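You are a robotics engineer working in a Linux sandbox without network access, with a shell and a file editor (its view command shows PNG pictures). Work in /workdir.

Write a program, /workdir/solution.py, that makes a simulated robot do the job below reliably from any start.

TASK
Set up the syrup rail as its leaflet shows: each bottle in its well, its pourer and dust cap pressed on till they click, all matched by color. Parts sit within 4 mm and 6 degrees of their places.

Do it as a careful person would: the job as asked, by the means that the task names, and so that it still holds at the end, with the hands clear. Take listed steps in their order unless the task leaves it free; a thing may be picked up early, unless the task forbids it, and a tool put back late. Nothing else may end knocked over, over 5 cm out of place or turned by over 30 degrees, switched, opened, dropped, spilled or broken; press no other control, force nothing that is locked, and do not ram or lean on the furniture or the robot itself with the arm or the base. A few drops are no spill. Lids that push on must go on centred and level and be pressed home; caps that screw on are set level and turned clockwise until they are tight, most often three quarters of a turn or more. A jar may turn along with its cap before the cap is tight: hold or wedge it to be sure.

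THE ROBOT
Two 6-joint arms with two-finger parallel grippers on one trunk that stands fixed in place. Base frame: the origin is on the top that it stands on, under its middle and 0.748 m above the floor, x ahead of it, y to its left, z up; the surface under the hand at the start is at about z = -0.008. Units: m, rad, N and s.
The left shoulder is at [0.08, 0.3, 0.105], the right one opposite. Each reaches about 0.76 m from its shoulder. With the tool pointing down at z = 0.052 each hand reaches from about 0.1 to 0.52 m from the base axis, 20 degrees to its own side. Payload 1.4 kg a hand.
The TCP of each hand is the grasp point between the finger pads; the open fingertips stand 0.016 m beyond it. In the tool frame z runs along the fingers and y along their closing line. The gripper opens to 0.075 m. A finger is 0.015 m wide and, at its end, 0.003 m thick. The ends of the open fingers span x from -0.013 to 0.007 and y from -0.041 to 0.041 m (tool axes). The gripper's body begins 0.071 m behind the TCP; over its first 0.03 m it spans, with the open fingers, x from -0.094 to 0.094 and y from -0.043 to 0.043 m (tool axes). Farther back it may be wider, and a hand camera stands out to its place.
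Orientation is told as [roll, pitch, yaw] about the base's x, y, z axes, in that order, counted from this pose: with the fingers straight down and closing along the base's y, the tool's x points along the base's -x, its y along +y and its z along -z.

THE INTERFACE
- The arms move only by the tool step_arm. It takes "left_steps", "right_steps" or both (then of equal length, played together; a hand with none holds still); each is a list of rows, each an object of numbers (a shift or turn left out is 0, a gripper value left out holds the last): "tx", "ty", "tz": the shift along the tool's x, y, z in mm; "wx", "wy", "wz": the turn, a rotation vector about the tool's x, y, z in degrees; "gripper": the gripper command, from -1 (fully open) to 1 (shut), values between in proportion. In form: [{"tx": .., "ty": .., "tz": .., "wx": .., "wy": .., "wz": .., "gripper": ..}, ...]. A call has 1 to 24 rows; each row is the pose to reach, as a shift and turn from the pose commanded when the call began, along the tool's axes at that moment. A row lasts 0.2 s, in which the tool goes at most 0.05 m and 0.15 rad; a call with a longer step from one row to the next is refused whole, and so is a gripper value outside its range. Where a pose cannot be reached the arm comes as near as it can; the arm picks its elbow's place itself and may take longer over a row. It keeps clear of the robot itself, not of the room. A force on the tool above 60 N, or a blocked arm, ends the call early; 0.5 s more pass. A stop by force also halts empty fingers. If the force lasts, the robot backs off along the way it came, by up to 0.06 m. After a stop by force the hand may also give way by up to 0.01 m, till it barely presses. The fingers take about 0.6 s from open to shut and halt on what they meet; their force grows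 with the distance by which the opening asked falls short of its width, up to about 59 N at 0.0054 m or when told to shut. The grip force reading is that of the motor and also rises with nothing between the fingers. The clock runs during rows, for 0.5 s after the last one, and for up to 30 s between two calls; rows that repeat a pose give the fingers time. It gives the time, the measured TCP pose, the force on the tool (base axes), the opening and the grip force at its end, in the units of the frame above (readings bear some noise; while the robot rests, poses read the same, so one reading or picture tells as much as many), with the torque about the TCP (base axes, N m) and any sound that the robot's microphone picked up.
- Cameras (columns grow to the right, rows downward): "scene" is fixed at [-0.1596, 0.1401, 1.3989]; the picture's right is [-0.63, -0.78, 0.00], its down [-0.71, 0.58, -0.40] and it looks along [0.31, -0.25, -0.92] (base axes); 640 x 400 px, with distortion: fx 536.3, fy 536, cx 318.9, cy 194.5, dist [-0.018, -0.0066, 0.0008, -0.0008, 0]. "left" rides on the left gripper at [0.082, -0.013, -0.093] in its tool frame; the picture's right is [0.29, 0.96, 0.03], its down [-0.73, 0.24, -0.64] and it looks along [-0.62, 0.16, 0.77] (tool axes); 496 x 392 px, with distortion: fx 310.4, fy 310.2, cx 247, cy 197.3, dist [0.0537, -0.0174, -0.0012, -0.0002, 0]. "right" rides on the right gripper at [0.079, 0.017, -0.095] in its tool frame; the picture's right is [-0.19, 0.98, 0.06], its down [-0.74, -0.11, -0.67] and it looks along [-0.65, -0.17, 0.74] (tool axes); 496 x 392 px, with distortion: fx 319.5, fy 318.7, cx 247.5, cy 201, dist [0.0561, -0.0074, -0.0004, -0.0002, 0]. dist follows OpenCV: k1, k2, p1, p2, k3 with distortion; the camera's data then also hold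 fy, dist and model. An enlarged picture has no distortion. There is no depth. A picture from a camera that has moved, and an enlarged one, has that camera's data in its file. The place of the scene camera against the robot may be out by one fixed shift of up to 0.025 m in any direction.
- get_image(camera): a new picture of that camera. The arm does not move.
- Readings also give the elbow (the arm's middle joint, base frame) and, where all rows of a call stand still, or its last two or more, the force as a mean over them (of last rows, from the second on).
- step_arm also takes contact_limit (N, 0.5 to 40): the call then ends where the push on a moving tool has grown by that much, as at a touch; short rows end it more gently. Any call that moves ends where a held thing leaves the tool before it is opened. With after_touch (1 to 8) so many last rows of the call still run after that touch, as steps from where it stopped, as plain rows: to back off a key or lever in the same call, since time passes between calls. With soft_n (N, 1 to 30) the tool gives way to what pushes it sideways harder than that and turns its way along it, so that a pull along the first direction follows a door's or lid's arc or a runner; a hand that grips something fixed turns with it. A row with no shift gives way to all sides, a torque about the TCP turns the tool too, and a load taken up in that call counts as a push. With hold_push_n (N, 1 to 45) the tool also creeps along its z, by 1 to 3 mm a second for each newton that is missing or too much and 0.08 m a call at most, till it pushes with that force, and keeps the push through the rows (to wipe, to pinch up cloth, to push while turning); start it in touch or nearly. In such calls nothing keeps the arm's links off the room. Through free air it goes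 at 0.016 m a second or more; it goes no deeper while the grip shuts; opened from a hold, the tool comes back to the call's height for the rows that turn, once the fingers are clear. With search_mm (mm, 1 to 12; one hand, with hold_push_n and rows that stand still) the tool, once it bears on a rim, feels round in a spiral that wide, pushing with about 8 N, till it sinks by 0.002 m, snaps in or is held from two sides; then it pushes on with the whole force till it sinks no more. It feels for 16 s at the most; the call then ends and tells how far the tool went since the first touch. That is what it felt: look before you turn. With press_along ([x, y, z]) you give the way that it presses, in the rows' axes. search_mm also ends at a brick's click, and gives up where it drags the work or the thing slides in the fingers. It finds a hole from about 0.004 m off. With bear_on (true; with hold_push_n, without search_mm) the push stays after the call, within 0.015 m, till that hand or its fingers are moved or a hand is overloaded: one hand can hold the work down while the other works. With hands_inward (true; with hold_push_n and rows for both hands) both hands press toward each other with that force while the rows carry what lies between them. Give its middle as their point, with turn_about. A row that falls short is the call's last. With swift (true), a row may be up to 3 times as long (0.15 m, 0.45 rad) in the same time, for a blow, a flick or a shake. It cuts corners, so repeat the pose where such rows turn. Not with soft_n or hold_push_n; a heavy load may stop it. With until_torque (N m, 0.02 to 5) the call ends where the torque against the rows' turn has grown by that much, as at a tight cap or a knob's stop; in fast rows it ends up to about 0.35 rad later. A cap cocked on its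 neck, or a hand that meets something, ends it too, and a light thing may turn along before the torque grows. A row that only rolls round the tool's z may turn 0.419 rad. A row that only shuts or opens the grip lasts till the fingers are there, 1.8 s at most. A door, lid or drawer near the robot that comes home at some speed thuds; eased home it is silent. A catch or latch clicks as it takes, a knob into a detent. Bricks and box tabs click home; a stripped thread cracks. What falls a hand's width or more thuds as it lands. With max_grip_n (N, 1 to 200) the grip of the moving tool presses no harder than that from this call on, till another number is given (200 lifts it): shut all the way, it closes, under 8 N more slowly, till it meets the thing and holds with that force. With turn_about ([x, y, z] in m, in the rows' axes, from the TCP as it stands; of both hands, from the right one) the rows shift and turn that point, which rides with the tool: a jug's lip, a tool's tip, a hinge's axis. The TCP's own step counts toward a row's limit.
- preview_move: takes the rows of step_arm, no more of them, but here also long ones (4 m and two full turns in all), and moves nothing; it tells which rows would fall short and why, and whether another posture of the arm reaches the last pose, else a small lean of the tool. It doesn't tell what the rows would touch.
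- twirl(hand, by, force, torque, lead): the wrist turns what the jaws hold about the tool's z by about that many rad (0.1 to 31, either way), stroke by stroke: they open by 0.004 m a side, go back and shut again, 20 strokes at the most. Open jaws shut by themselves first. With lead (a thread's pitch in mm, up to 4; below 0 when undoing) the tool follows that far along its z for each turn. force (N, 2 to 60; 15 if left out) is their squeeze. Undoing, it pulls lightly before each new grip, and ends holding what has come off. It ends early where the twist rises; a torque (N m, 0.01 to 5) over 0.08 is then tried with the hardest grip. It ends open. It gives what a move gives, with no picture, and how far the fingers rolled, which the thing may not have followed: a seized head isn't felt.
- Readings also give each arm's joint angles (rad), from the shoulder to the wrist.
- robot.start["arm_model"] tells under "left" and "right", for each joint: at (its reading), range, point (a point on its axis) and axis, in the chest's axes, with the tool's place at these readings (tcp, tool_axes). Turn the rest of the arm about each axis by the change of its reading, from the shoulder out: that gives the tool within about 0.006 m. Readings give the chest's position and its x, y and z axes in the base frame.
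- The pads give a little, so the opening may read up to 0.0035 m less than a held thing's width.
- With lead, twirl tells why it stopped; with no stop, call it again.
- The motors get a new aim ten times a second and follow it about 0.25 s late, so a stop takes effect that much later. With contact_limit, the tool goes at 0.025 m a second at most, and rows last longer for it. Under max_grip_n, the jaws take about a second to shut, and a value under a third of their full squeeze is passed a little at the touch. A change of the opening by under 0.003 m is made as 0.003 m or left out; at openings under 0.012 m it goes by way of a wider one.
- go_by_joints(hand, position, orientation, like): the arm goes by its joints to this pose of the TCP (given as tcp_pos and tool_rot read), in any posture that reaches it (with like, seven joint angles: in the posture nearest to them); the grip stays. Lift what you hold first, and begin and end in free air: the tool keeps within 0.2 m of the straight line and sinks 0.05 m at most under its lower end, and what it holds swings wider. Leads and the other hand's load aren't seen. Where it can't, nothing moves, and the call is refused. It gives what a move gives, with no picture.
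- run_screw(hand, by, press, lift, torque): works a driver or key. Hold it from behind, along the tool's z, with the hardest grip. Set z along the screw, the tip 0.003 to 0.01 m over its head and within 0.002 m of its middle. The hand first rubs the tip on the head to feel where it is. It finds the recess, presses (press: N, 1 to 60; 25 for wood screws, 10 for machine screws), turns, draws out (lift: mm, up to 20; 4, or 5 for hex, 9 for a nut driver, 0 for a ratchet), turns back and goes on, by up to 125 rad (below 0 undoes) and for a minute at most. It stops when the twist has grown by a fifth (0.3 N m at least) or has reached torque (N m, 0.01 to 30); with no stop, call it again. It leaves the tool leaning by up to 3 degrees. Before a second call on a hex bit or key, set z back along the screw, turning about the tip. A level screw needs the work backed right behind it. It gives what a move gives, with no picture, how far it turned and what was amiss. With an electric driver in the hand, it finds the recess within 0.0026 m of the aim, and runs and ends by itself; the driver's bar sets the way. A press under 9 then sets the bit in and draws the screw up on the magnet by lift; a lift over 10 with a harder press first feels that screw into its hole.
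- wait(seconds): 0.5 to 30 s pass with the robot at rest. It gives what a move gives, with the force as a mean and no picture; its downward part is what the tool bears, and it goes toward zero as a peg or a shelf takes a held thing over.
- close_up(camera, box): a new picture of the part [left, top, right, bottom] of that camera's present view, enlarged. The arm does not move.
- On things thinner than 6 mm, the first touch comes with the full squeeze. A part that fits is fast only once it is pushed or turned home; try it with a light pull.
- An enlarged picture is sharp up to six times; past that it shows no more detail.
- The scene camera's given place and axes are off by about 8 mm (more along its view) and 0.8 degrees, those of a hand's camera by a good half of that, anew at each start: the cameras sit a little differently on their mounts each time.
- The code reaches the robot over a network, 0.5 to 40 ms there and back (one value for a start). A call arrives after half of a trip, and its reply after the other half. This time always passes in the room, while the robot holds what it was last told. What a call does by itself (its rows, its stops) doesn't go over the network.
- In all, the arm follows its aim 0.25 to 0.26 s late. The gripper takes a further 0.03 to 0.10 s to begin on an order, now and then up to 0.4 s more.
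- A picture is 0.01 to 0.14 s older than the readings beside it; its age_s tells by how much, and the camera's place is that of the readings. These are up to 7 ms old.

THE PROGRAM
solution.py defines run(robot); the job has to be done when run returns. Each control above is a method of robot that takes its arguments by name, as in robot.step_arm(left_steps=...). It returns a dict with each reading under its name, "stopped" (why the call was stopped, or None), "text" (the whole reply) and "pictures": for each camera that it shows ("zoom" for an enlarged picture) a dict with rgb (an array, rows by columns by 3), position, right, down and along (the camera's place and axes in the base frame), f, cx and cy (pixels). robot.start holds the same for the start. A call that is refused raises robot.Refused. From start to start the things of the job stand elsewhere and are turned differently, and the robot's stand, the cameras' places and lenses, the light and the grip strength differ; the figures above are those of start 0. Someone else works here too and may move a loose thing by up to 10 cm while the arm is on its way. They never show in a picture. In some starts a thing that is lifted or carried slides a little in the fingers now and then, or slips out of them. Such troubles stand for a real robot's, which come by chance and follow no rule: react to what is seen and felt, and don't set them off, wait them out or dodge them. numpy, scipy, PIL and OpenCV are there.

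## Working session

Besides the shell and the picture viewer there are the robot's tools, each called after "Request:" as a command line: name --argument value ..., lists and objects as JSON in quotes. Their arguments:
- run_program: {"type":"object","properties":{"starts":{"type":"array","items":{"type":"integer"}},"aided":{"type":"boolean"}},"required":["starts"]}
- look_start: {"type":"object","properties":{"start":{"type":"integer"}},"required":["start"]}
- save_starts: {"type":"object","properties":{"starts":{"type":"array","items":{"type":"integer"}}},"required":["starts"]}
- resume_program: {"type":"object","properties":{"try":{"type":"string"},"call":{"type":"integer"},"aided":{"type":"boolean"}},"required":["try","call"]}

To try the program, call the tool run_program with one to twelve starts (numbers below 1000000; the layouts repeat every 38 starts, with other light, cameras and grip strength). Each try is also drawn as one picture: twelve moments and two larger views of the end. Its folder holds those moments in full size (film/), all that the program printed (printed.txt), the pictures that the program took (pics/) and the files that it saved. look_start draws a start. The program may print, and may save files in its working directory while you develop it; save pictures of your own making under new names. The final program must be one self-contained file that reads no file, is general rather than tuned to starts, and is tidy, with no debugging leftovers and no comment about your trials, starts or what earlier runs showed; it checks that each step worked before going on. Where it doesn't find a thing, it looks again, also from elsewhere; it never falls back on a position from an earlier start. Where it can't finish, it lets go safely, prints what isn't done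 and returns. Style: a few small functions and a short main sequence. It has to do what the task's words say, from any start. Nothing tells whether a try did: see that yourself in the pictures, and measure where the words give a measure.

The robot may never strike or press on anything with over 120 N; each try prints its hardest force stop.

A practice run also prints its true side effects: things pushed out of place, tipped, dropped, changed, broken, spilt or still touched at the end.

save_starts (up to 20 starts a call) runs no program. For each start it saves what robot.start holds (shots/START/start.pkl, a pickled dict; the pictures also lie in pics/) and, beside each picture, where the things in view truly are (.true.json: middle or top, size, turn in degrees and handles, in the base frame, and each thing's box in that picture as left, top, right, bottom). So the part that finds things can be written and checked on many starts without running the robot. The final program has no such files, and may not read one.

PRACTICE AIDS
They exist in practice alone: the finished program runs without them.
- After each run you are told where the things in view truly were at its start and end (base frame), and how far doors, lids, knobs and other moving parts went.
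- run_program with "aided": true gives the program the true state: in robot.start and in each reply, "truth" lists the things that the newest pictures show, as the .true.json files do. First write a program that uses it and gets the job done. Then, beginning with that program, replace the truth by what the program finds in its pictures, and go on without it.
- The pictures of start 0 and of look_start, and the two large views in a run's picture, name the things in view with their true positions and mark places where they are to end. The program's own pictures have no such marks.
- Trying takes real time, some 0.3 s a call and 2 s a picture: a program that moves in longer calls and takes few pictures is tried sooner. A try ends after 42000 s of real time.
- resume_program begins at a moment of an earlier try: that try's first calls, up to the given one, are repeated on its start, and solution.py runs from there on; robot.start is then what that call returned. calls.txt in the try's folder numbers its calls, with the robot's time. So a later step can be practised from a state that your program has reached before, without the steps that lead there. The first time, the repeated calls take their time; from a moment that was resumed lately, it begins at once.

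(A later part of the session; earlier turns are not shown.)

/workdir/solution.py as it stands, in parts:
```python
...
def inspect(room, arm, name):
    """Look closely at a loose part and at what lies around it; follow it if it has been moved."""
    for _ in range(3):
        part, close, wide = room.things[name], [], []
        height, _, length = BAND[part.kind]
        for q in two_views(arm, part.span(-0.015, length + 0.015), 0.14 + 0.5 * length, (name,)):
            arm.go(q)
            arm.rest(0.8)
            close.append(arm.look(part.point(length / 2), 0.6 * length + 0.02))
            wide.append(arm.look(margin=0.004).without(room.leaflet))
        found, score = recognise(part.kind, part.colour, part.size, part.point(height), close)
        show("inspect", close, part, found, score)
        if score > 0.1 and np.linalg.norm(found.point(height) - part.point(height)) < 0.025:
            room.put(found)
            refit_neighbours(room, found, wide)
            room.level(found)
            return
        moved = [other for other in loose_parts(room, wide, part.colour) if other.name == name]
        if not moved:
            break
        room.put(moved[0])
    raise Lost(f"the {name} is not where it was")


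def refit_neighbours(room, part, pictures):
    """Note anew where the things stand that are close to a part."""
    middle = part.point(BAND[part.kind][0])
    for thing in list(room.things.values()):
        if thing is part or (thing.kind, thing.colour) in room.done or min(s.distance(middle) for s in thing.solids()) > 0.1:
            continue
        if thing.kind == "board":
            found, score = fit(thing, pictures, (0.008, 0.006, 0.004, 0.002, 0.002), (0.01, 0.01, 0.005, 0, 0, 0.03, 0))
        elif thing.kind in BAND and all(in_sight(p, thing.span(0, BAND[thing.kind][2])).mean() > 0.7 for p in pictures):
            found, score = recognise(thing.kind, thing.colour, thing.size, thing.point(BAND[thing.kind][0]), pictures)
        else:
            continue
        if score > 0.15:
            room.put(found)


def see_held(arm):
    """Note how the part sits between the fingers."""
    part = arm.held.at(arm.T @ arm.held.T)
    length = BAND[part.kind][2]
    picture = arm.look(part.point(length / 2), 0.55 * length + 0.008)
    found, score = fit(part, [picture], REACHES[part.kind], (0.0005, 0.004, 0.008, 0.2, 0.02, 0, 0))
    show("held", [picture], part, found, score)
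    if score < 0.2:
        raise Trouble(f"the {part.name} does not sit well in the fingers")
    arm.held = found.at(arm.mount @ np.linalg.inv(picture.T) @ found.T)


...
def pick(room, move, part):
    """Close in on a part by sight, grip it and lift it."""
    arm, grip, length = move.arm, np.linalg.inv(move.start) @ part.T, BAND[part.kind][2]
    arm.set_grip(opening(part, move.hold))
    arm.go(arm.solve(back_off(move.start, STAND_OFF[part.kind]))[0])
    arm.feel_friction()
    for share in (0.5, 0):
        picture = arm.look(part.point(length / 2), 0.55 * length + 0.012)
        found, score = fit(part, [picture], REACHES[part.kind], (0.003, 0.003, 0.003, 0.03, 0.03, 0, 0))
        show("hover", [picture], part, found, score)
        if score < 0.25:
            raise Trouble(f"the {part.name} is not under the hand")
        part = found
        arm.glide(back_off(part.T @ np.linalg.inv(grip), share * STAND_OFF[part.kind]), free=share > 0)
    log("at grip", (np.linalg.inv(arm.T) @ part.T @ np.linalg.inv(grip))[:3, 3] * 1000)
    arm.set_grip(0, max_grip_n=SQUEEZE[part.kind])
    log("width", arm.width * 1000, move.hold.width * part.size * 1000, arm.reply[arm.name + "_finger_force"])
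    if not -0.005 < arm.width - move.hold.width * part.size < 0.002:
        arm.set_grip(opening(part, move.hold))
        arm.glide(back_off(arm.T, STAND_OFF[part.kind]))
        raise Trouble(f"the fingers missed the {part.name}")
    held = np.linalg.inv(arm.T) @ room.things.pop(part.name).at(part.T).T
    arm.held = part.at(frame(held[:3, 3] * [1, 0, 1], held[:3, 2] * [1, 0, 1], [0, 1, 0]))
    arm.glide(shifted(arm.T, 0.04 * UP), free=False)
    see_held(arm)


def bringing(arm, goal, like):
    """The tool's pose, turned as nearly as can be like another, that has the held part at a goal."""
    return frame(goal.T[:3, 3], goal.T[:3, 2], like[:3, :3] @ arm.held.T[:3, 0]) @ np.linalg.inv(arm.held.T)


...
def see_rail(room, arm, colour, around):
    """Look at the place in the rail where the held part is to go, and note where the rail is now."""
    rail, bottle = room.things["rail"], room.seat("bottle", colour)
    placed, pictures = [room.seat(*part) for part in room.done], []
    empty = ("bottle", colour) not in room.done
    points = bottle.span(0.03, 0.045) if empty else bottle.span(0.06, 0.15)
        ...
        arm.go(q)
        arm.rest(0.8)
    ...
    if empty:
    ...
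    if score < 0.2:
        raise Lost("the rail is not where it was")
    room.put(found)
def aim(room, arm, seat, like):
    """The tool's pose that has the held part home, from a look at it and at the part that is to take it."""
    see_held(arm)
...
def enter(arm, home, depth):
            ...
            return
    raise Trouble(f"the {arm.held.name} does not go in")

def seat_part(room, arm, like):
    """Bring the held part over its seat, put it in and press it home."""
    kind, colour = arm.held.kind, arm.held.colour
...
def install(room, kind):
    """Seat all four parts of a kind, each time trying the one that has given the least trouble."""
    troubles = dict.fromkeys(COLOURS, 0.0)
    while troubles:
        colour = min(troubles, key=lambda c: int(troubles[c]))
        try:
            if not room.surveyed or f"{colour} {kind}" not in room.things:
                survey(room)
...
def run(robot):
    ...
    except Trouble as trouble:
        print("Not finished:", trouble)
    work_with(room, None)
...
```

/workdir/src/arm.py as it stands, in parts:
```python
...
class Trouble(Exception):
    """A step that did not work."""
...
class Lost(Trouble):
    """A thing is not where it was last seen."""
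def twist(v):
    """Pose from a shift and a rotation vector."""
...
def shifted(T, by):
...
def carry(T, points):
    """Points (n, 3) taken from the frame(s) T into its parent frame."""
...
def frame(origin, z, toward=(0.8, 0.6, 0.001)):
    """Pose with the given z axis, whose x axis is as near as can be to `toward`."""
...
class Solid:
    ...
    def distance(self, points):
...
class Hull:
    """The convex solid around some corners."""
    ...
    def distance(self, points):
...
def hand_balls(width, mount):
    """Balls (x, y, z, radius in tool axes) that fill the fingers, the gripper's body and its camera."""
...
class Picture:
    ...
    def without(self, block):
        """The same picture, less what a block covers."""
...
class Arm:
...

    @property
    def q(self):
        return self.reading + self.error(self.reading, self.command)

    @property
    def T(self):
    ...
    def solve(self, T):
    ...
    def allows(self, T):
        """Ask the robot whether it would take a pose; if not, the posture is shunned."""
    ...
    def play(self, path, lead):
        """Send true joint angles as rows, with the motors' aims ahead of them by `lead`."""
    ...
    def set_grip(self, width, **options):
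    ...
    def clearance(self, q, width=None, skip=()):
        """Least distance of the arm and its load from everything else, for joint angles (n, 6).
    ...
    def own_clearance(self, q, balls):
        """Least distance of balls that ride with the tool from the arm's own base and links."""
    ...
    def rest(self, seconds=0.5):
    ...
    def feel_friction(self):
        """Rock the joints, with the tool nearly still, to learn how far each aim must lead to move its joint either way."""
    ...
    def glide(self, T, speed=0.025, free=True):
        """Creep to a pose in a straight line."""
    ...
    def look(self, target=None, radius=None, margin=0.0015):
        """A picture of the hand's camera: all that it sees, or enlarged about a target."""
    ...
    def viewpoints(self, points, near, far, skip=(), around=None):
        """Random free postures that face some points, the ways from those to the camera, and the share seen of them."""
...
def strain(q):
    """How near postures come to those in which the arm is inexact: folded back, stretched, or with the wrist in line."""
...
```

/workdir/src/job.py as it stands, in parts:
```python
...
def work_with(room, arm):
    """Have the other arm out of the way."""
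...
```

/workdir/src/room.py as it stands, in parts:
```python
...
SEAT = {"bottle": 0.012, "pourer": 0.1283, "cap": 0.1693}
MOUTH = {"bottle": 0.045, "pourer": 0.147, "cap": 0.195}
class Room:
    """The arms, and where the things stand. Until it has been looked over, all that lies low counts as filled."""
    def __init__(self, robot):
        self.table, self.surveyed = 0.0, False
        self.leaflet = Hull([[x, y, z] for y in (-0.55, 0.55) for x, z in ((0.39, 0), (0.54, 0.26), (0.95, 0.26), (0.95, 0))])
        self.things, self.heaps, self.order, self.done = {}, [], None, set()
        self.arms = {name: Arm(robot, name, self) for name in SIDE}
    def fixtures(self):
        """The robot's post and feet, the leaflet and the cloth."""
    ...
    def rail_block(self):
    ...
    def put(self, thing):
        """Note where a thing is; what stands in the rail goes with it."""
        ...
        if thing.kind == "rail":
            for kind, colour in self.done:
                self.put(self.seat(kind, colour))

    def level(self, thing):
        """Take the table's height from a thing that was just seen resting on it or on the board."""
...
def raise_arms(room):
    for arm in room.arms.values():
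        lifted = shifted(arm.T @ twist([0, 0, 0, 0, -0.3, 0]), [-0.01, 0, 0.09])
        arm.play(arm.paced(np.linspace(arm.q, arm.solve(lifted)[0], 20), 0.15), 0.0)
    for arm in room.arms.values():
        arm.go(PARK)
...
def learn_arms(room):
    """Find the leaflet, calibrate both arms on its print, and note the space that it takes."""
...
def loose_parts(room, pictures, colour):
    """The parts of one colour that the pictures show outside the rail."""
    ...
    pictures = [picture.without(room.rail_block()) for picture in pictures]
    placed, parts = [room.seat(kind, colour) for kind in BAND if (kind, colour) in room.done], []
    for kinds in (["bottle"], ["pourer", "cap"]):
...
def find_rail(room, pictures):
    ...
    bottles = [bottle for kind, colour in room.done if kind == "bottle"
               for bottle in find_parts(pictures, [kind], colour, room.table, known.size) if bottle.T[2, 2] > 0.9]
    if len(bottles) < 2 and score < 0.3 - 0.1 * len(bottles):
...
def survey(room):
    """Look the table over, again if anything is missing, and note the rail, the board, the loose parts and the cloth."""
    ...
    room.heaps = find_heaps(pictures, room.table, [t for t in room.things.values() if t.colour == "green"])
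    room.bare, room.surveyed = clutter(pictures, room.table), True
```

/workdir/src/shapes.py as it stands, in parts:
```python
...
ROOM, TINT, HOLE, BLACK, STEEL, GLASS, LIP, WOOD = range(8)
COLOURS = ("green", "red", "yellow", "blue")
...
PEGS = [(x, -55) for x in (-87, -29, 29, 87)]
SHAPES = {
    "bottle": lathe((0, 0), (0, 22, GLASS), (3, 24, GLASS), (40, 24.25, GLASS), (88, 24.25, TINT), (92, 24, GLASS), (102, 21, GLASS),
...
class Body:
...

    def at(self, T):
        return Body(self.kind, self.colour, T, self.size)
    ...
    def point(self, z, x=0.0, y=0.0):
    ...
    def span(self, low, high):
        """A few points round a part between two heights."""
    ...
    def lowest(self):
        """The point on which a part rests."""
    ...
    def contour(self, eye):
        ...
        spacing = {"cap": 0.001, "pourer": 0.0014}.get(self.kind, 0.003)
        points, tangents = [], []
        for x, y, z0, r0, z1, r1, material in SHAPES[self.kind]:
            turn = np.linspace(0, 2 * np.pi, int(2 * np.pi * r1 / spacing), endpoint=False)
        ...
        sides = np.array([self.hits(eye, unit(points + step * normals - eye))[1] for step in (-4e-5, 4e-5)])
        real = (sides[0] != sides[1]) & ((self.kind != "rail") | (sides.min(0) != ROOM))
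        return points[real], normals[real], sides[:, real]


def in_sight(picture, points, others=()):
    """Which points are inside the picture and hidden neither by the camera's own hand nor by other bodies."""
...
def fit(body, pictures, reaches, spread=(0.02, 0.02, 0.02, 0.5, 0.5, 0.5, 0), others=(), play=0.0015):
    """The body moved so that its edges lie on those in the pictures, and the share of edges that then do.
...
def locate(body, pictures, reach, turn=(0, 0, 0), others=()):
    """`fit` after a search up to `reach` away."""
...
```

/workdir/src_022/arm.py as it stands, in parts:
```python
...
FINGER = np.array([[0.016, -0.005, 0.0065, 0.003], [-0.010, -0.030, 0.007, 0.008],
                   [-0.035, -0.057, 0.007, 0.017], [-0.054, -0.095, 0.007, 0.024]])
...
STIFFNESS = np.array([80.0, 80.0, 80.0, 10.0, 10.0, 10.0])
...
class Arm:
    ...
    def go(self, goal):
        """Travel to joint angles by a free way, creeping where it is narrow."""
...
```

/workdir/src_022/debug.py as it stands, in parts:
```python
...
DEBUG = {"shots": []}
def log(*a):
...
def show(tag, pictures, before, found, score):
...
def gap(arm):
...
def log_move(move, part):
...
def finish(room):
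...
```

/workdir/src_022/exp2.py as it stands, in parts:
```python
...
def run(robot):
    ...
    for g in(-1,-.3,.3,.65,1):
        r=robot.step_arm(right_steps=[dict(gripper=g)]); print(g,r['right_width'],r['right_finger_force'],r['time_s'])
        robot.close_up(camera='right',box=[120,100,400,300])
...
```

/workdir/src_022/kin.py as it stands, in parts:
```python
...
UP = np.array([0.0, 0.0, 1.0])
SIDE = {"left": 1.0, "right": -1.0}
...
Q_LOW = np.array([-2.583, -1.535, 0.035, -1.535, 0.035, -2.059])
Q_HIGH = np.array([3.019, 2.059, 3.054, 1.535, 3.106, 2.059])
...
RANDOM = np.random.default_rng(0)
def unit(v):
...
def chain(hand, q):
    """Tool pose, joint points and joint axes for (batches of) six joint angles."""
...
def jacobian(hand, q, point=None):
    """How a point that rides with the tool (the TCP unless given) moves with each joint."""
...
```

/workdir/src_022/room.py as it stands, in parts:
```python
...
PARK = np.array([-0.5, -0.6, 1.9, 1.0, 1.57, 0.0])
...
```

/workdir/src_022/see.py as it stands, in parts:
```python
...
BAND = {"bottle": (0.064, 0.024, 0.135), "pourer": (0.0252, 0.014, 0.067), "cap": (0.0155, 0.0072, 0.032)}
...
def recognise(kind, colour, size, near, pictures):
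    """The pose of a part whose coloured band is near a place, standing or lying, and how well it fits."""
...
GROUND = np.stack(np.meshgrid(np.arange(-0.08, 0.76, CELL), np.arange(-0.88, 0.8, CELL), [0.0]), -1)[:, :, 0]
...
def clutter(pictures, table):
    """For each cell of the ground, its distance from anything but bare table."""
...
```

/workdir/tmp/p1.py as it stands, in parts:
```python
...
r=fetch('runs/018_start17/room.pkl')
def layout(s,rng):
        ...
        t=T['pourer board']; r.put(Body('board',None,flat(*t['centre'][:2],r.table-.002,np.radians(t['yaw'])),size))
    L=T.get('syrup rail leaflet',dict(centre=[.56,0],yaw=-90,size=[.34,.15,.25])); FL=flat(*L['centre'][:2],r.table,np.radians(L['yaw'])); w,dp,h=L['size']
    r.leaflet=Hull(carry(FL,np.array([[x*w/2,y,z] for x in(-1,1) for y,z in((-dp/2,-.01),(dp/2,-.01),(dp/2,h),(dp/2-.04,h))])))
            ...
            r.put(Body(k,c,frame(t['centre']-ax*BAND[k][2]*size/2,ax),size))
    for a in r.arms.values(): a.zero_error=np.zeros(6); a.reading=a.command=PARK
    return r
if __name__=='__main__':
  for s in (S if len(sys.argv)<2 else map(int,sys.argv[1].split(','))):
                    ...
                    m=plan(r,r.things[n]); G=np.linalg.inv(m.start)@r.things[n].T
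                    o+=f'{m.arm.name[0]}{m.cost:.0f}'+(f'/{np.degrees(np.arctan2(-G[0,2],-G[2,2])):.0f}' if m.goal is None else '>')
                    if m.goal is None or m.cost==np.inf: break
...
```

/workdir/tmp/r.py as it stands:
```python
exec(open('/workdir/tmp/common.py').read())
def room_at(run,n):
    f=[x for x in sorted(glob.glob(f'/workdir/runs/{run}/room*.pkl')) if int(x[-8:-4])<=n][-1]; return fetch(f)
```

```bash
cd /workdir && python3 - <<'E'
import sys; sys.path.insert(0,'tmp'); from ed import *
sub('shapes','''        points, tangents = [], []
        for x, y, z0''','''        outline = PLATE if self.kind == "board" else PLATE[:0]
        points, tangents = [outline], [outline - np.roll(outline, 1, 0)]
        for x, y, z0''')
sub('shapes','''(sides.min(0) != ROOM))
''','''(sides.min(0) != ROOM))
        real[:len(outline)] = True
''')
sub('shapes','''SHAPES = {''','''PLATE = np.concatenate([np.linspace([0.12 * x, 0.1 * y, 0.008], [-0.12 * y, 0.1 * x, 0.008], 50, endpoint=False)
                        for x, y in ((1, 1), (-1, 1), (-1, -1), (1, -1))])
SHAPES = {''')
E
cat > src/plan.py <<'E'


# ---------------------------------------------------------------- choosing grips

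# Where the pads take a part: height on it, its width there, depth of its axis behind the fingertips, how bad that is,
# and whether it will do for seating the part.
Hold = namedtuple("Hold", "height width depth cost seats")
HOLDS = {"bottle": (Hold(0.076, 0.048, 0.017, 0.0, True), Hold(0.084, 0.048, 0.010, 0.6, True), Hold(0.060, 0.048, 0.014, 0.4, True),
                    Hold(0.125, 0.025, 0.008, 2.0, True), Hold(0.025, 0.048, 0.012, 2.0, False)),
         "pourer": (Hold(0.0285, 0.028, 0.009, 0.0, True), Hold(0.0270, 0.028, 0.005, 1.2, True),
                    Hold(0.054, 0.0066, 0.005, 1.0, False), Hold(0.008, 0.017, 0.004, 1.0, False)),
         "cap": (Hold(0.018, 0.0144, 0.0055, 0.0, True), Hold(0.018, 0.0144, 0.004, 1.0, True), Hold(0.008, 0.0144, 0.004, 1.5, False))}
STAND_OFF = {"bottle": 0.06, "pourer": 0.045, "cap": 0.035}
PLAY = 0.006
# Angles between the fingers and the part's way down; above 0 the hand's camera is on the part's lower side.
TILTS = np.radians(np.arange(-130, 141, 5))
TURNS = twist(np.outer(np.radians(np.arange(0, 360, 10)), [0, 0, 0, 0, 0, 1]))
Move = namedtuple("Move", "cost arm hold start end goal")


def opening(part, hold):
    return hold.width * part.size + 2 * PLAY


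def back_off(T, by):
    return shifted(T, -by * T[..., :3, 2])


def grips(part, hold):
    """The part's pose in the tool's frame for each tilt, and whether it then stays clear of the palm and the camera."""
    down = np.c_[np.sin(TILTS), 0 * TILTS, np.cos(TILTS)]
    pad = np.array([0.001, 0, 0.016]) - hold.depth * np.array([0.38, 0, 0.92])
    poses = frame(pad + hold.height * part.size * down, -down, [0, 1, 0])
    balls = hand_balls(opening(part, hold), frame([0.08, 0, -0.094], [-0.64, 0, 0.76]))
    return poses, np.array([min((s.distance(balls[:, :3]) - balls[:, 3]).min() for s in part.at(T).solids()) > 0.004 for T in poses])


def reach(arm, part, held, fits, width, lift):
    """For each pose in the hand, the cost and the tool's pose of the best way to close in on a part and to lift it."""
    T = frame(part.T[:3, 3], part.T[:3, 2], [0.01, 0, 1]) @ TURNS @ np.linalg.inv(held)[:, None]
    back = -STAND_OFF[part.kind] * T[..., :3, 2]
    q, margin = arm.solve(shifted(T, np.stack([0 * back, 0.4 * back, back, 0 * back + lift * UP])))
    margin = margin.min(0)
    good = fits[:, None] & (margin > 0.04) & (np.ptp(q, axis=0).max(-1) < 0.7) & (np.abs(T[..., 2, 1]) < 0.55)
    gaps = np.full(q.shape[:3], -1.0)
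    if good.any():
        gaps[:, good] = [arm.clearance(one[good], width, skip=(part.name,)) for one in q]
    cost = (((0.007 - gaps.min(0)) / 0.003).clip(0) ** 2 + ((0.02 - gaps[2:].min(0)) / 0.012).clip(0) ** 2 - 15 * gaps.min(0).clip(0, 0.02)
            + ((0.2 - margin) / 0.12).clip(0) ** 2 + strain(q).max(0) + (T[..., 2, 1] / 0.3) ** 2 + 0.3)
    cost[gaps.min(0) < -0.005] = np.inf
    return cost.min(1), T[np.arange(len(held)), cost.argmin(1)]


def headroom(part, seated):
    """How far above its place a part is carried."""
    return (MOUTH[part.kind] - SEAT[part.kind]) * part.size + 0.018 if seated else 0.04


def options(room, part, seated=False):
    """`reach` for each arm and hold; at the seat, the tilt has to suit aiming and pressing."""
    suits = ((TILTS - 0.25) / 1.2) ** 2 if part.kind == "bottle" else np.where(TILTS > 0.3, np.abs((TILTS - 0.75) / 0.55) ** 3, np.inf)
    found = {}
    for arm, hold in itertools.product(room.arms.values(), HOLDS[part.kind]):
        held, fits = grips(part, hold)
        cost, T = reach(arm, part, held, fits & (hold.seats or not seated), opening(part, hold), headroom(part, seated))
        found[arm, hold] = cost + (suits if seated else 0), T
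    return found


def best_move(starts, ends, goal):
    """The cheapest grip that suits both ends of a move."""
    moves = []
    for (arm, hold), (cost, T) in starts.items():
        total = hold.cost + cost + ends[arm, hold][0]
        i = total.argmin()
        moves.append(Move(total[i], arm, hold, T[i], ends[arm, hold][1][i], goal))
    return min(moves, key=lambda move: move.cost)


def resting_places(room, part, arms, count):
    """The part set down on bare table, in places that these arms reach with ease, with its foot toward the last of them."""
    length = BAND[part.kind][2] * part.size
    spots, bare = GROUND[::5, ::5].reshape(-1, 3) + (room.table + 0.02) * UP, room.bare[::5, ::5].ravel()
    solids = room.fixtures() + [s for name, t in room.things.items() if name != part.name for s in t.solids()]
    space = np.min([bare] + [solid.distance(spots) for solid in solids], 0) - length / 2
    ways = [np.array([0.06, 0.3 * SIDE[arm.name]]) - spots[:, :2] for arm in arms]
    cost = sum(((np.linalg.norm(way, axis=1) - 0.31) / 0.1) ** 2 for way in ways) + ((0.04 - space) / 0.015).clip(0) ** 2
    cost += ((0.15 - spots[:, 0]) / 0.04).clip(0) ** 2 + (room.worktop.distance(spots) / 0.02).clip(0) ** 2
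    for n in range(count):
        i = np.argmin(cost + RANDOM.uniform(0, 1, len(cost)))
        cost += np.linalg.norm(spots - spots[i], axis=1) < 0.04
        yaw = np.arctan2(-ways[-1][i, 1], -ways[-1][i, 0]) + RANDOM.uniform(-1.5, 1.5)
        axis = UP if part.kind == "bottle" and n % 2 else np.array([np.cos(yaw), np.sin(yaw), 0])
        laid = part.at(frame(spots[i] - axis * length / 2, axis))
        tight = ((0.03 - space[i] - 0.3 * length * axis[2]) / 0.012).clip(0) ** 2
        yield laid.at(shifted(laid.T, (room.table - laid.lowest()[2]) * UP)), tight


def plan(room, part):
    """The next move of a part: to its seat, or else to a place where it can be taken better."""
    seat = room.seat(part.kind, part.colour)
    starts, ends = options(room, part), options(room, seat, seated=True)
    moves = [best_move(starts, ends, None)]
    arms = [min(side, key=lambda key: side[key][0].min())[0] for side in (starts, ends)]
    least = sum(min(cost.min() + hold.cost for (_, hold), (cost, _) in side.items()) for side in (starts, ends))
    if moves[0].cost > least + 3.5:
        for laid, tight in resting_places(room, part, arms, 10):
            stop = options(room, laid)
            first = best_move(starts, stop, laid)
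            moves.append(first._replace(cost=first.cost + best_move(stop, ends, None).cost + tight + 1))
    return min(moves, key=lambda move: move.cost)


def firmest(arm, T):
    """The hardest push down from a pose, before the motors' aims lie too far ahead of the tool or in the arm itself."""
    q, forces = arm.solve(T)[0], np.arange(12.0, 43)
    aims = q - np.outer(forces, jacobian(arm.name, q)[2] / STIFFNESS)
    steps = np.linalg.inv(T) @ chain(arm.name, aims)[0]
    aims -= arm.zero_error
    good = (np.linalg.norm(steps[:, :3, 3], axis=1) < 0.205) & (Rot.from_matrix(steps[:, :3, :3]).magnitude() < 0.68)
    good &= ((aims > Q_LOW) & (aims < Q_HIGH)).all(1) & (arm.own_clearance(aims, hand_balls(0.03, arm.mount)[:-3]) > 0)
    return forces[np.argmin(np.r_[good[1:], False])]


def plan_press(room, part):
    """The grip that can press hardest on a part which stands in its seat."""
    moves = [Move(cost + hold.cost + (42 - firmest(arm, T)) / 3, arm, hold, T, T, None)
             for arm in room.arms.values() for hold in HOLDS[part.kind] if hold.seats
             for cost, T in zip(*reach(arm, part, *grips(part, hold), opening(part, hold), 0.0)) if cost < np.inf]
    return min(moves, key=lambda move: move.cost, default=Move(np.inf, *[None] * 5))


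def choose(room, planner, part):
    """The best move that the robot agrees to."""
    for _ in range(8):
        move = planner(room, part)
        if move.cost == np.inf:
            break
        room.work_with(move.arm)
        if all(move.arm.allows(back_off(T, by)) for T in (move.start, move.end) for by in (0, STAND_OFF[part.kind])):
            log_move(move, part)
            return move
        log("not allowed", move.arm.shunned[-1])
    raise Trouble(f"the {part.name} cannot be reached")


def placing(arm, goal, seated):
    """The cost and the tool's pose of the best way to have the held part at a goal."""
    cost, T = reach(arm, goal, arm.held.T[None], np.array([True]), arm.width + 2 * PLAY + 0.002, headroom(goal, seated))
    return cost[0], T[0]
E
python3 - <<'E'
import sys; sys.path.insert(0,'tmp'); from ed import *
sub('room','''    def level(self, thing):''','''    def work_with(self, arm):
        """Have any other arm out of the way."""
        for other in self.arms.values():
            if other is not arm and np.abs(other.q - PARK).max() > 0.15:
                other.go(PARK)

    def level(self, thing):''')
sub('room','''    room.bare, room.surveyed = clutter(pictures, room.table), True''','''    room.bare, room.surveyed = clutter(pictures, room.table), True
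    spots = [thing.T[:2, 3] for thing in room.things.values()] + [(0.06, -0.3), (0.06, 0.3)]
    room.worktop = room.worktop or Hull([[x, y, z] for x, y in spots for z in (-1, 1)])''')
sub('room','self.table, self.surveyed = 0.0, False','self.table, self.surveyed, self.bare, self.worktop = 0.0, False, None, None')
s=open('tmp/p1.py').read()
s=s.replace("a.reading=a.command=PARK","a.reading=a.command=PARK; a.shunned=[]\n    r.worktop=Hull([[x,y,z] for x,y in [t.T[:2,3] for t in r.things.values()]+[(.06,-.3),(.06,.3)] for z in(-1,1)])")
s=s.replace("centre=[.56,0]","centre=[.56,-.15]").replace(""":.0f}' if m.goal is None else '>')""",""":.0f}'+(f'({firmest(m.arm,m.end):.0f},{FP(k,c)})' if k!='bottle' else '') if m.goal is None else '>' if m.hold.seats else '»')""")
s=s.replace("if __name__","def FP(k,c):\n    m=plan_press(r,r.seat(k,c)); return round(firmest(m.arm,m.end)) if m.arm else 0\nif __name__")
open('tmp/p1.py','w').write(s)
E
(python3 tmp/p1.py 4,7,8,9,11,14,16 & python3 tmp/p1.py 17,19,20,23,29,30,35; wait)
```

```text
17 l2/-45 r2/65 r0/35 l6>l3/65 | r1/75(23,42) r2/75(24,42) r2>l0/55(26,42) r1/50(37,42) | r4/80(23,42) r24»r3/75(24,42) r8>l5/90(21,42) r6>r2/60(20,42) | 39s
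4 r0/55 l1/25 r0/55 r0/55 | r2>l1/65(22,42) r4»r1/70(26,42) r2/75(27,42) r9»r2>r1/60(22,42) | r3/60(23,42) r2/70(26,42) r4>r2/60(29,42) r2/65(23,42) | 41s
19 l1/15 l1/-45 l1/15 l1/15 | r3»l0/55(38,42) r3»r0/55(23,42) r2/40(31,42) r0/35(34,42) | r2/60(21,42) r6»r2/60(22,42) r3/60(22,42) r3/70(23,42) | 31s
7 l0/50 l0/50 l1/-50 l3>l1/50 | r0/40(42,42) r0/55(29,42) r0/50(30,42) r0/35(40,42) | r6/60(33,42) r8/65(27,42) r6>l2/55(28,42) r0/40(31,42) | 30s
8 (0) l1/25 r0/50 r0/50 | r0/40(41,42) r3/75(18,42) r3»l0/55(27,42) r4>r1/60(26,42) | r4>r2/55(34,42) r3/55(36,42) r7>r3/70(13,42) r5/70(12,42) | 33s
20 r0/55 l0/55 l6/95 l0/55 | r3»r1/60(16,42) r1/30(42,42) r3»l1/70(22,42) r4»r1/70(26,42) | r3/65(24,42) r3/55(34,42) r7»r2/65(28,42) r3/75(26,42) | 41s
9 l0/50 l1/50 l0/50 r5»l1/55 | r3»l0/55(23,32) r3>l1/70(21,42) r3»l0/55(25,42) r3/65(30,42) | r4>l2/55(23,29) r4/65(12,42) r8/65(30,42) r2/65(30,42) | 35s
23 l2>r1/60 l3/65 l1/20 l1/20 | r3»r1/65(21,42) r3>l1/70(27,42) r3»l1/65(24,42) r0/40(31,42) | r2/65(22,42) r2/65(23,42) r5>l2/70(25,42) r4>r2/60(24,39) | 46s
11 l0/50 r0/50 (0) r0/50 | r4»r0/55(24,42) r3»l1/60(32,42) r4»l1/65(26,42) r3/75(19,42) | r9/60(34,42) r5>r2/60(19,42) r15>r5>l3/60(22,42) r3/55(32,42) | 40s
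29 l0/55 r0/55 l1/20 l6>r2>r1/65 | r3»r1/60(24,42) r1/25(42,42) r3»r1/50(27,42) r3»r1/60(28,42) | r3/70(21,42) r3/65(22,42) r5>r2/70(26,42) r3/65(27,42) | 52s
14 l0/35 l0/35 l1/70 l0/35 | r3»l0/55(26,42) r2/60(28,42) r0/40(37,42) r3»l0/55(25,42) | r7»l2/60(27,42) r2/55(33,42) r6/60(30,42) r6>l2/75(23,42) | 39s
30 l0/55 r1/65 l3/65 r0/55 | r3»r1/60(25,42) r3»l1/50(26,42) r4>r1/70(27,42) r3»r1/65(25,42) | (0) r5»l2/70(25,42) r3/70(28,42) r3/55(35,42) | 40s
16 l1/-35 r9>l2/-45 r0/45 l3/60 | r0/45(31,42) r4»l1/55(27,42) r4»r2/60(13,42) r4»r2/60(18,42) | r3/70(27,42) r5>l3/75(22,42) r3/65(18,42) r7>r2/60(23,42) | 45s
35 r1/55 r0/55 r0/55 r0/55 | r3»l0/55(23,42) r2/75(24,42) r3»r0/55(34,42) r8»r2/60(15,42) | r3/75(23,42) r3/65(29,42) r4/80(23,42) r0/40(42,42) | 28s
```

```bash
cd /workdir && python3 - <<'E'
import sys; sys.path.insert(0,'tmp'); from ed import *
sub('plan','Hold(0.0270, 0.028, 0.005, 1.2, True),\n','Hold(0.0270, 0.028, 0.005, 1.2, True), Hold(0.035, 0.028, 0.009, 1.0, True),\n')
sub('plan','room.worktop.distance(spots) / 0.02','room.worktop.distance(spots) / 0.03')
sub('plan','''        cost, T = reach(arm, part, held, fits & (hold''','''        if part.kind == "pourer" and part.upright and not seated:
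            tips = carry(np.linalg.inv(held), np.array([[x, 0, FINGER[0, 0]] for x in FINGER[0, 1:3]]))
            fits &= tips[..., 2].min(1) > ABOVE_RING * part.size
        cost, T = reach(arm, part, held, fits & (hold''')
sub('plan','PLAY = 0.006\n','PLAY = 0.006\n# A ring of the board is as wide as the collar of the pourer in it, so the fingertips keep above this height.\nABOVE_RING = 0.0218\n')
sub('shapes','''    def at(self, T):''','''    @property
    def upright(self):
        return self.T[2, 2] > 0.9

    def at(self, T):''')
sub('room','if bottle.T[2, 2] > 0.9]','if bottle.upright]')
E
cat > src/job.py <<'E'


# ---------------------------------------------------------------- looking closely

def two_views(arm, part, heights, near, skip, around=None):
    """Two postures, some way apart, that show a stretch of a part well; the second is the nearer to `around`."""
    q, ways, share = arm.viewpoints(part.span(*heights), near, 1.8 * near, skip, around)
    sideways = np.linalg.norm(np.cross(unit(ways), part.T[:3, 2]), axis=1)
    merit = 6 * share + 3 * sideways.clip(0, 0.6) + unit(ways)[:, 2].clip(0, 0.8) - strain(q) - np.linalg.norm(ways, axis=1) / near
    second = np.argmax(merit - (0 if around is None else 2 * np.linalg.norm(q - around, axis=1)))
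    apart = np.arccos((unit(ways) @ unit(ways[second])).clip(-1, 1))
    return q[[np.argmax(merit - ((apart - 0.7) / 0.3) ** 2 - 0.6 * np.linalg.norm(q - q[second], axis=1)), second]]


def inspect(room, arm, name):
    """Look closely at a loose part and at what lies around it; follow it if it has been moved."""
    for _ in range(3):
        part, close, wide = room.things[name], [], []
        height, _, length = BAND[part.kind]
        for q in two_views(arm, part, (-0.015 + 0.04 * part.upright, length + 0.015), 0.14 + 0.5 * length, (name,)):
            arm.go(q)
            arm.rest(0.8)
            close.append(arm.look(part.point(length / 2), 0.6 * length + 0.02))
            wide.append(arm.look(margin=0.004).without(room.leaflet))
        found, score = recognise(part.kind, part.colour, part.size, part.point(height), close)
        show("inspect", close, part, found, score)
        if score > 0.1 and np.linalg.norm(found.point(height) - part.point(height)) < 0.025:
            room.put(found)
            refit_neighbours(room, found, wide)
            room.level(found)
            return found
        moved = [other for other in loose_parts(room, wide, part.colour) if other.name == name]
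        if not moved:
            break
        room.put(moved[0])
    raise Lost(f"the {name} is not where it was")


def refit_neighbours(room, part, pictures):
    """Note anew where the things stand that are close to a part."""
    middle = part.point(BAND[part.kind][0])
    for thing in list(room.things.values()):
        if thing is part or (thing.kind, thing.colour) in room.placed or min(s.distance(middle) for s in thing.solids()) > 0.1:
            continue
        if thing.kind == "board":
            found, score = fit(thing, pictures, (0.008, 0.006, 0.004, 0.002, 0.002), (0.01, 0.01, 0.005, 0, 0, 0.03, 0))
        elif thing.kind in BAND and all(in_sight(p, thing.span(0, BAND[thing.kind][2])).mean() > 0.7 for p in pictures):
            found, score = recognise(thing.kind, thing.colour, thing.size, thing.point(BAND[thing.kind][0]), pictures)
        else:
            continue
        if score > 0.15:
            room.put(found)


def see_held(arm):
    """Note how the part sits between the fingers, also if it has slid or swung there."""
    part = arm.held.at(arm.T @ arm.held.T)
    length = BAND[part.kind][2]
    picture = arm.look(part.point(length / 2), 0.55 * length + 0.012)
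    found, score = part, 0.0
    for swing, slip in itertools.product((0, -0.3, 0.3), (0, -0.008, 0.008)):
        guess = part.at(arm.T @ twist([0, 0, 0, 0, swing, 0]) @ arm.held.T @ twist([0, 0, slip, 0, 0, 0]))
        match = fit(guess, [picture], np.geomspace(0.006, 0.0008, 6), (0.0005, 0.004, 0.008, 0.2, 0.02, 0, 0))
        found, score = max((found, score), match, key=lambda pair: pair[1])
        if score > 0.28:
            break
    show("held", [picture], part, found, score)
    if score < 0.13:
        raise Trouble(f"the {part.name} does not sit well in the fingers")
    arm.held = found.at(arm.mount @ np.linalg.inv(picture.T) @ found.T)


# ---------------------------------------------------------------- taking a part and setting it down

SQUEEZE = {"bottle": 200, "pourer": 200, "cap": 30}


def nudge(arm, T, within=0.0007, free=True):
    """Glide to a pose, and again while the readings tell that the tool is a little off; gives how far off it stays."""
    for _ in range(3):
        arm.glide(T, free=free)
        off = np.linalg.norm(arm.T[:3, 3] - T[:3, 3])
        if off < within or off > 0.007 and not free:
            break
    return off


def see_ahead(room, arm, part):
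    """A part as it is seen before the open fingers, unless the rail hides it."""
    length = BAND[part.kind][2]
    picture = arm.look(part.point(length / 2), 0.55 * length + 0.014).without(room.rail_block())
    if in_sight(picture, part.span(0, length)).mean() < 0.3:
        return part
    found, score = locate(part, [picture], 0.008, (0.03, 0.03, 0))
    show("hover", [picture], part, found, score)
    if score < 0.16:
        raise Trouble(f"the {part.name} is not under the hand")
    return found


def withdraw(arm, part):
    """Open the fingers a little and draw them off a part."""
    arm.set_grip(arm.width + 2 * PLAY + 0.002)
    arm.glide(back_off(arm.T, STAND_OFF[part.kind]), 0.04, free=False)


def grasp(room, move, part):
    """Close in on a part by sight and grip it."""
    arm, grip, stand_off = move.arm, np.linalg.inv(part.T) @ move.start, STAND_OFF[part.kind]
    arm.set_grip(opening(part, move.hold))
    arm.go(arm.solve(back_off(move.start, stand_off))[0])
    arm.feel_friction()
    for share in (0.9, 0.55):
        arm.glide(back_off(part.T @ grip, share * stand_off))
        part = see_ahead(room, arm, part)
    off = nudge(arm, part.T @ grip, 0.0015, free=False)
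    log("at grip", (np.linalg.inv(arm.T) @ part.T @ grip)[:3, 3] * 1000)
    if off < 0.004:
        arm.set_grip(0, max_grip_n=SQUEEZE[part.kind])
    log("width", arm.width * 1000, move.hold.width * part.size * 1000, arm.reply[arm.name + "_finger_force"])
    if not -0.0042 < arm.width - move.hold.width * part.size < 0.002:
        arm.set_grip(opening(part, move.hold))
        arm.glide(back_off(arm.T, stand_off), free=False)
        arm.shunned.append(arm.solve(move.start)[0])
        raise Trouble(f"the fingers missed the {part.name}")
    held = np.linalg.inv(arm.T) @ part.T
    arm.held = room.things.pop(part.name).at(frame(held[:3, 3] * [1, 0, 1], held[:3, 2] * [1, 0, 1], [0, 1, 0]))


def lift(arm):
    """Raise a part that was just gripped: straight up if it stands, else also away from what is near."""
    aside = 0.0 if arm.held.at(arm.T @ arm.held.T).upright else 0.015
    ways = np.r_[[0.04 * UP], 0.04 * UP + aside * TURNS[::4, :3, 0]]
    q, margin = arm.solve(shifted(arm.T, np.r_[0.3 * ways, ways]))
    merit = np.minimum(arm.clearance(q), np.minimum(margin, 0.008)).reshape(2, -1).sum(0)
    arm.glide(shifted(arm.T, ways[np.argmax(merit + 0.003 * (np.arange(len(ways)) == 0))]), free=False)
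    see_held(arm)


def let_go(room, arm):
    part, arm.held = arm.held.at(arm.T @ arm.held.T), None
    room.put(part)
    withdraw(arm, part)


def set_down(room, arm, T):
    """Lower the held part to a pose of the tool and on until it rests, and let go."""
    arm.go(arm.solve(shifted(T, 0.035 * UP))[0])
    arm.feel_friction()
    for height in np.arange(0.004, -0.02, -0.005):
        arm.glide(shifted(T, height * UP), free=False)
        if arm.T[2, 3] - T[2, 3] - height > 0.0035:
            break
    log("set down", height, (arm.T[2, 3] - T[2, 3]) * 1000)
    let_go(room, arm)


def bringing(arm, goal, like):
    """The tool's pose, turned as nearly as can be like another, that has the held part at a goal."""
    return frame(goal.T[:3, 3], goal.T[:3, 2], like[:3, :3] @ arm.held.T[:3, 0]) @ np.linalg.inv(arm.held.T)


def put_aside(room, arm, taken):
    """After a trouble, set the held part down on bare table, or else where it was taken; note if it has fallen."""
    for _ in range(4):
        try:
            arm.rest(1.0)
            if not arm.held or arm.width < 0.003:
                break
            arm.glide(shifted(arm.T, 0.01 * UP), free=False)
            places = [(*placing(arm, laid, False), tight) for laid, tight in resting_places(room, arm.held, [arm], 16)]
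            set_down(room, arm, min(places + [(4.0, taken, 0.0)], key=lambda place: place[0] + place[2])[1])
        except Trouble as trouble:
            log("ASIDE", trouble)
    if arm.held:
        arm.held, room.surveyed = None, False


# ---------------------------------------------------------------- seating a part

BELOW = {"pourer": "bottle", "cap": "pourer"}
# Shifts in mm, away from the camera and across its view, at which an opening is felt for.
TRIES = [(0, 0), (-2.5, 0), (2.5, 0), (0, 2.5), (0, -2.5), (-5, 0), (5, 0), (-3, 2.5), (3, -2.5), (3, 2.5), (-3, -2.5), (-7.5, 0), (7.5, 0)]


def see_rail(room, arm, seat, around):
    """Look from two sides at what is to take the held part, and note where the rail is now."""
    rail, pictures = room.things["rail"], []
    below = room.seat(BELOW[seat.kind], seat.colour) if seat.kind in BELOW else rail
    heights = {"bottle": (0.03, 0.045), "pourer": (-0.055, 0.03), "cap": (-0.035, 0.035)}[seat.kind]
    for q in two_views(arm, seat, heights, 0.19, ("rail", f"{seat.colour} bottle", below.name), around):
        arm.go(q)
        arm.rest(0.8)
        pictures.append(arm.look(seat.point(np.mean(heights)), 0.08).without(arm.held.at(arm.T @ arm.held.T)))
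    others = [thing for thing in (room.seat(*part) for part in room.placed) if thing.colour != seat.colour]
    found, score = locate(below, pictures, 0.014, (0, 0, 0.03), others)
    show("rail", pictures, below, found, score)
    if score < 0.14:
        raise Lost("the rail is not where it was")
    room.put(found if below is rail else rail.at(shifted(rail.T, found.T[:3, 3] - below.T[:3, 3])))


def aim(room, arm, like):
    """The tool's pose that has the held part home, from a look at it and at the part that is to take it."""
    see_held(arm)
    kind, colour = arm.held.kind, arm.held.colour
    if kind in BELOW:
        below = room.seat(BELOW[kind], colour)
        picture = arm.look(room.seat(kind, colour).point(0.005), 0.045).without(arm.held.at(arm.T @ arm.held.T))
        found, score = locate(below, [picture], 0.006)
        show("aim", [picture], below, found, score)
        if score < 0.1:
            raise Lost(f"the {below.name} is not under the {kind}")
        room.put(room.things["rail"].at(shifted(room.things["rail"].T, found.T[:3, 3] - below.T[:3, 3])))
    return bringing(arm, room.seat(kind, colour), like)


def press(arm, forces, sway):
    """Push the held part straight down, harder by steps and with a sideways sway, until it clicks; tells whether it did."""
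    q, clicks, turns, before = arm.q, arm.clicks, np.arange(5) * np.pi / 2.5, 0.0
    give = jacobian(arm.name, q, (arm.T @ arm.held.T)[:3, 3]) / STIFFNESS
    try:
        for force in forces:
            rise = np.linspace(-before * UP, -force * UP, 2 + int((force - before) / 3))
            pushes = np.r_[rise, -force * UP + sway * np.c_[np.cos(turns), np.sin(turns), 0 * turns], rise[-1:]]
            arm.play(np.tile(q, (len(pushes), 1)), arm.drag.mean(0) + pushes @ give)
            log("  pressed", force, arm.reply[arm.name + "_force"], (arm.T[:3, 3] - chain(arm.name, q)[0][:3, 3]) * 1000)
            before = force
            if arm.clicks > clicks:
                break
        arm.play(np.tile(arm.q, (7, 1)), np.linspace(arm.command - arm.reading, arm.drag.mean(0), 7))
    except Barred:
        arm.rest()
    return arm.clicks > clicks


def press_home(arm):
    limit = firmest(arm, arm.T)
    return press(arm, np.r_[np.arange(9, limit - 1, 4), limit], 1.5)


def enter(arm, home, depth):
    """Lower the held part into its opening, trying round about where it lands on the rim; tells whether it went in."""
    toward = frame(UP, UP, home[:3, 2] - home[:3, 0])[:3, :2] / 1000
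    for offset in TRIES:
        nudge(arm, shifted(home, toward @ offset + (depth + 0.005) * UP))
        log("  above", np.array(offset), (arm.T[:3, 3] - home[:3, 3] - depth * UP) * 1000, gap(arm))
        arm.glide(shifted(home, toward @ offset + (depth - 0.016) * UP), free=False)
        log("  down", (arm.T[:3, 3] - home[:3, 3] - depth * UP) * 1000, gap(arm))
        if arm.T[2, 3] - home[2, 3] > depth - 0.007:
            press(arm, [3.0], 2.5)
            log("  swayed", (arm.T[:3, 3] - home[:3, 3] - depth * UP) * 1000, gap(arm))
        if arm.T[2, 3] - home[2, 3] < depth - 0.007:
            arm.glide(shifted(arm.T, (home[2, 3] - arm.T[2, 3] - 0.004) * UP), free=False)
            press(arm, [4.0], 1.5)
            log("  lowered", (arm.T[:3, 3] - home[:3, 3]) * 1000, gap(arm))
            if arm.T[2, 3] - home[2, 3] < 0.009:
                return True
        arm.glide(shifted(arm.T, (home[2, 3] - arm.T[2, 3] + depth + 0.008) * UP), free=False)
    return False


def seat_part(room, arm):
    """Bring the held part over its seat, put it in and press it home."""
    part = arm.held.kind, arm.held.colour
    depth = (MOUTH[part[0]] - SEAT[part[0]]) * arm.held.size
    cost, like = placing(arm, room.seat(*part), True)
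    if cost > 15:
        raise Trouble(f"the {arm.held.name} is held askew")
    over = lambda: arm.solve(shifted(bringing(arm, room.seat(*part), like), (depth + 0.016) * UP))[0]
    see_rail(room, arm, room.seat(*part), over())
    arm.go(over())
    arm.feel_friction()
    arm.glide(shifted(aim(room, arm, like), (depth + 0.007) * UP))
    clicks = arm.clicks
    if not enter(arm, aim(room, arm, like), depth):
        arm.shunned.append(arm.solve(like)[0])
        raise Trouble(f"the {arm.held.name} does not go in")
    room.placed.add(part)
    try:
        if part[0] == "bottle" or arm.clicks > clicks or press_home(arm):
            room.done.add(part)
    finally:
        log("  after", gap(arm))
        let_go(room, arm)
        room.put(room.seat(*part))


# ---------------------------------------------------------------- the job

def press_again(room, part):
    """Grip a part that is in its seat but has not clicked from farther above, and press it harder."""
    move = choose(room, plan_press, part)
    grasp(room, move, part)
    try:
        if press_home(move.arm):
            room.done.add((part.kind, part.colour))
    finally:
        log("  after", gap(move.arm))
        let_go(room, move.arm)
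        room.put(part)
    move.arm.shunned.append(move.arm.solve(move.start)[0])


def advance(room, part):
    """Make the next move of a loose part."""
    arm = plan(room, part).arm
    room.work_with(arm)
    part = inspect(room, arm, part.name)
    move = choose(room, plan, part)
    grasp(room, move, part)
    taken = move.arm.T
    try:
        lift(move.arm)
        if move.goal:
            set_down(room, move.arm, bringing(move.arm, move.goal, move.end))
        else:
            seat_part(room, move.arm)
    except Trouble:
        put_aside(room, move.arm, taken)
        raise


def install(room, kind):
    """Seat all four parts of a kind, each time trying the one that has given the least trouble."""
    troubles = dict.fromkeys(COLOURS, 0.0)
    while troubles:
        colour = min(troubles, key=lambda c: int(troubles[c]))
        name = f"{colour} {kind}"
        try:
            if not room.surveyed or name not in room.things:
                survey(room)
            if name not in room.things:
                raise Trouble(f"the {name} was not found")
            (press_again if (kind, colour) in room.placed else advance)(room, room.things[name])
            troubles[colour] += 0.3
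        except Trouble as trouble:
            log("TROUBLE", trouble)
            room.surveyed &= not isinstance(trouble, Lost)
            troubles[colour] += 1
        if (kind, colour) in room.done:
            del troubles[colour]
            for arm in room.arms.values():
                del arm.shunned[:-3]
        elif troubles[colour] > 6:
            raise Trouble(f"the {name} could not be seated")


def run(robot):
    room = DEBUG["room"] = Room(robot)
    try:
        raise_arms(room)
        learn_arms(room)
        for kind in BAND:
            install(room, kind)
    except Trouble as trouble:
        print("Not finished:", trouble)
    room.work_with(None)
    finish(room)
E
sed -i 's/room\.done/room.placed/g; s/in self\.done/in self.placed/' src/room.py
python3 - <<'E'
import sys; sys.path.insert(0,'tmp'); from ed import *
sub('room','self.things, self.heaps, self.order, self.done = {}, [], None, set()','self.things, self.heaps, self.order, self.placed, self.done = {}, [], None, set(), set()')
sub('job','''            for arm in room.arms.values():
                del arm.shunned[:-3]
''','')
sub('job','''    troubles = dict.fromkeys(COLOURS, 0.0)
''','''    troubles, shunned = dict.fromkeys(COLOURS, 0.0), {}
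''')
sub('job','''        try:
            if not room.surveyed or name''','''        for arm in room.arms.values():
            arm.shunned = shunned.setdefault((arm, colour), [])
        try:
            if not room.surveyed or name''')
E
sed -i 's/r\.done/r.placed/g' tmp/p1.py tmp/t3.py; cat tmp/s5.py
```

```text
exec(open('/workdir/tmp/r.py').read())
def judge(tag,pics,rail,tr,done=set(),order=None):
    r=types.SimpleNamespace(things={'rail':rail},done=done,table=rail.T[2,3],order=order); r.seat=lambda k,c:Room.seat(r,k,c)
    got={p.name:p for c in COLOURS for p in loose_parts(r,pics,c)}; out=[]; M=DEBUG.pop("m")
    for k in BAND:
        for c in COLOURS:
            n=f'{c} {k}'
            if (k,c) in done: continue
            if n not in got: out.append(f'[{n} MISSING]'); continue
            g=got[n]; o=f'{c[0]}{k[0]}{g.score*100:.0f}'
            if n in tr:
                t=tr[n]; e=np.linalg.norm(middle_of(g)-t['centre']); dt=abs(np.degrees(np.arccos(g.T[2,2]))-t['tilt'])
                if e>.03 or dt>15: o+=f'[BAD {e*1000:.0f}mm {dt:.0f}deg]'
            out.append(o+'/%.0f'%(100*max([0]+[s for s,b,_ in M if b.name==n and np.linalg.norm(middle_of(b)-middle_of(g))>.03])))
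    print(tag,*out,flush=True)
if __name__=='__main__':
  for s in sys.argv[1].split(','):
    d=load(f'runs/009_start{s}'); tr={short(n):t for n,t in d['truth'].items()}; L=d['truth']['syrup rail leaflet']
    FL=flat(*L['centre'][:2],0,np.radians(L['yaw'])); w,dp,h=L['size']
    H=Hull(carry(FL,np.array([[x*w/2,y,z] for x in(-1,1) for y,z in((-dp/2,-.01),(dp/2,-.01),(dp/2,h),(dp/2-.04,h))])))
    pics=[p.without(H) for p in d['sweep']]; rail,sc=find_row('rail',pics,-.005,1.0)
    judge(f'{s} rail {sc:.2f} {rail.size/tr["rail"]["size"][0]*.29:.3f}',pics,rail,tr)
```

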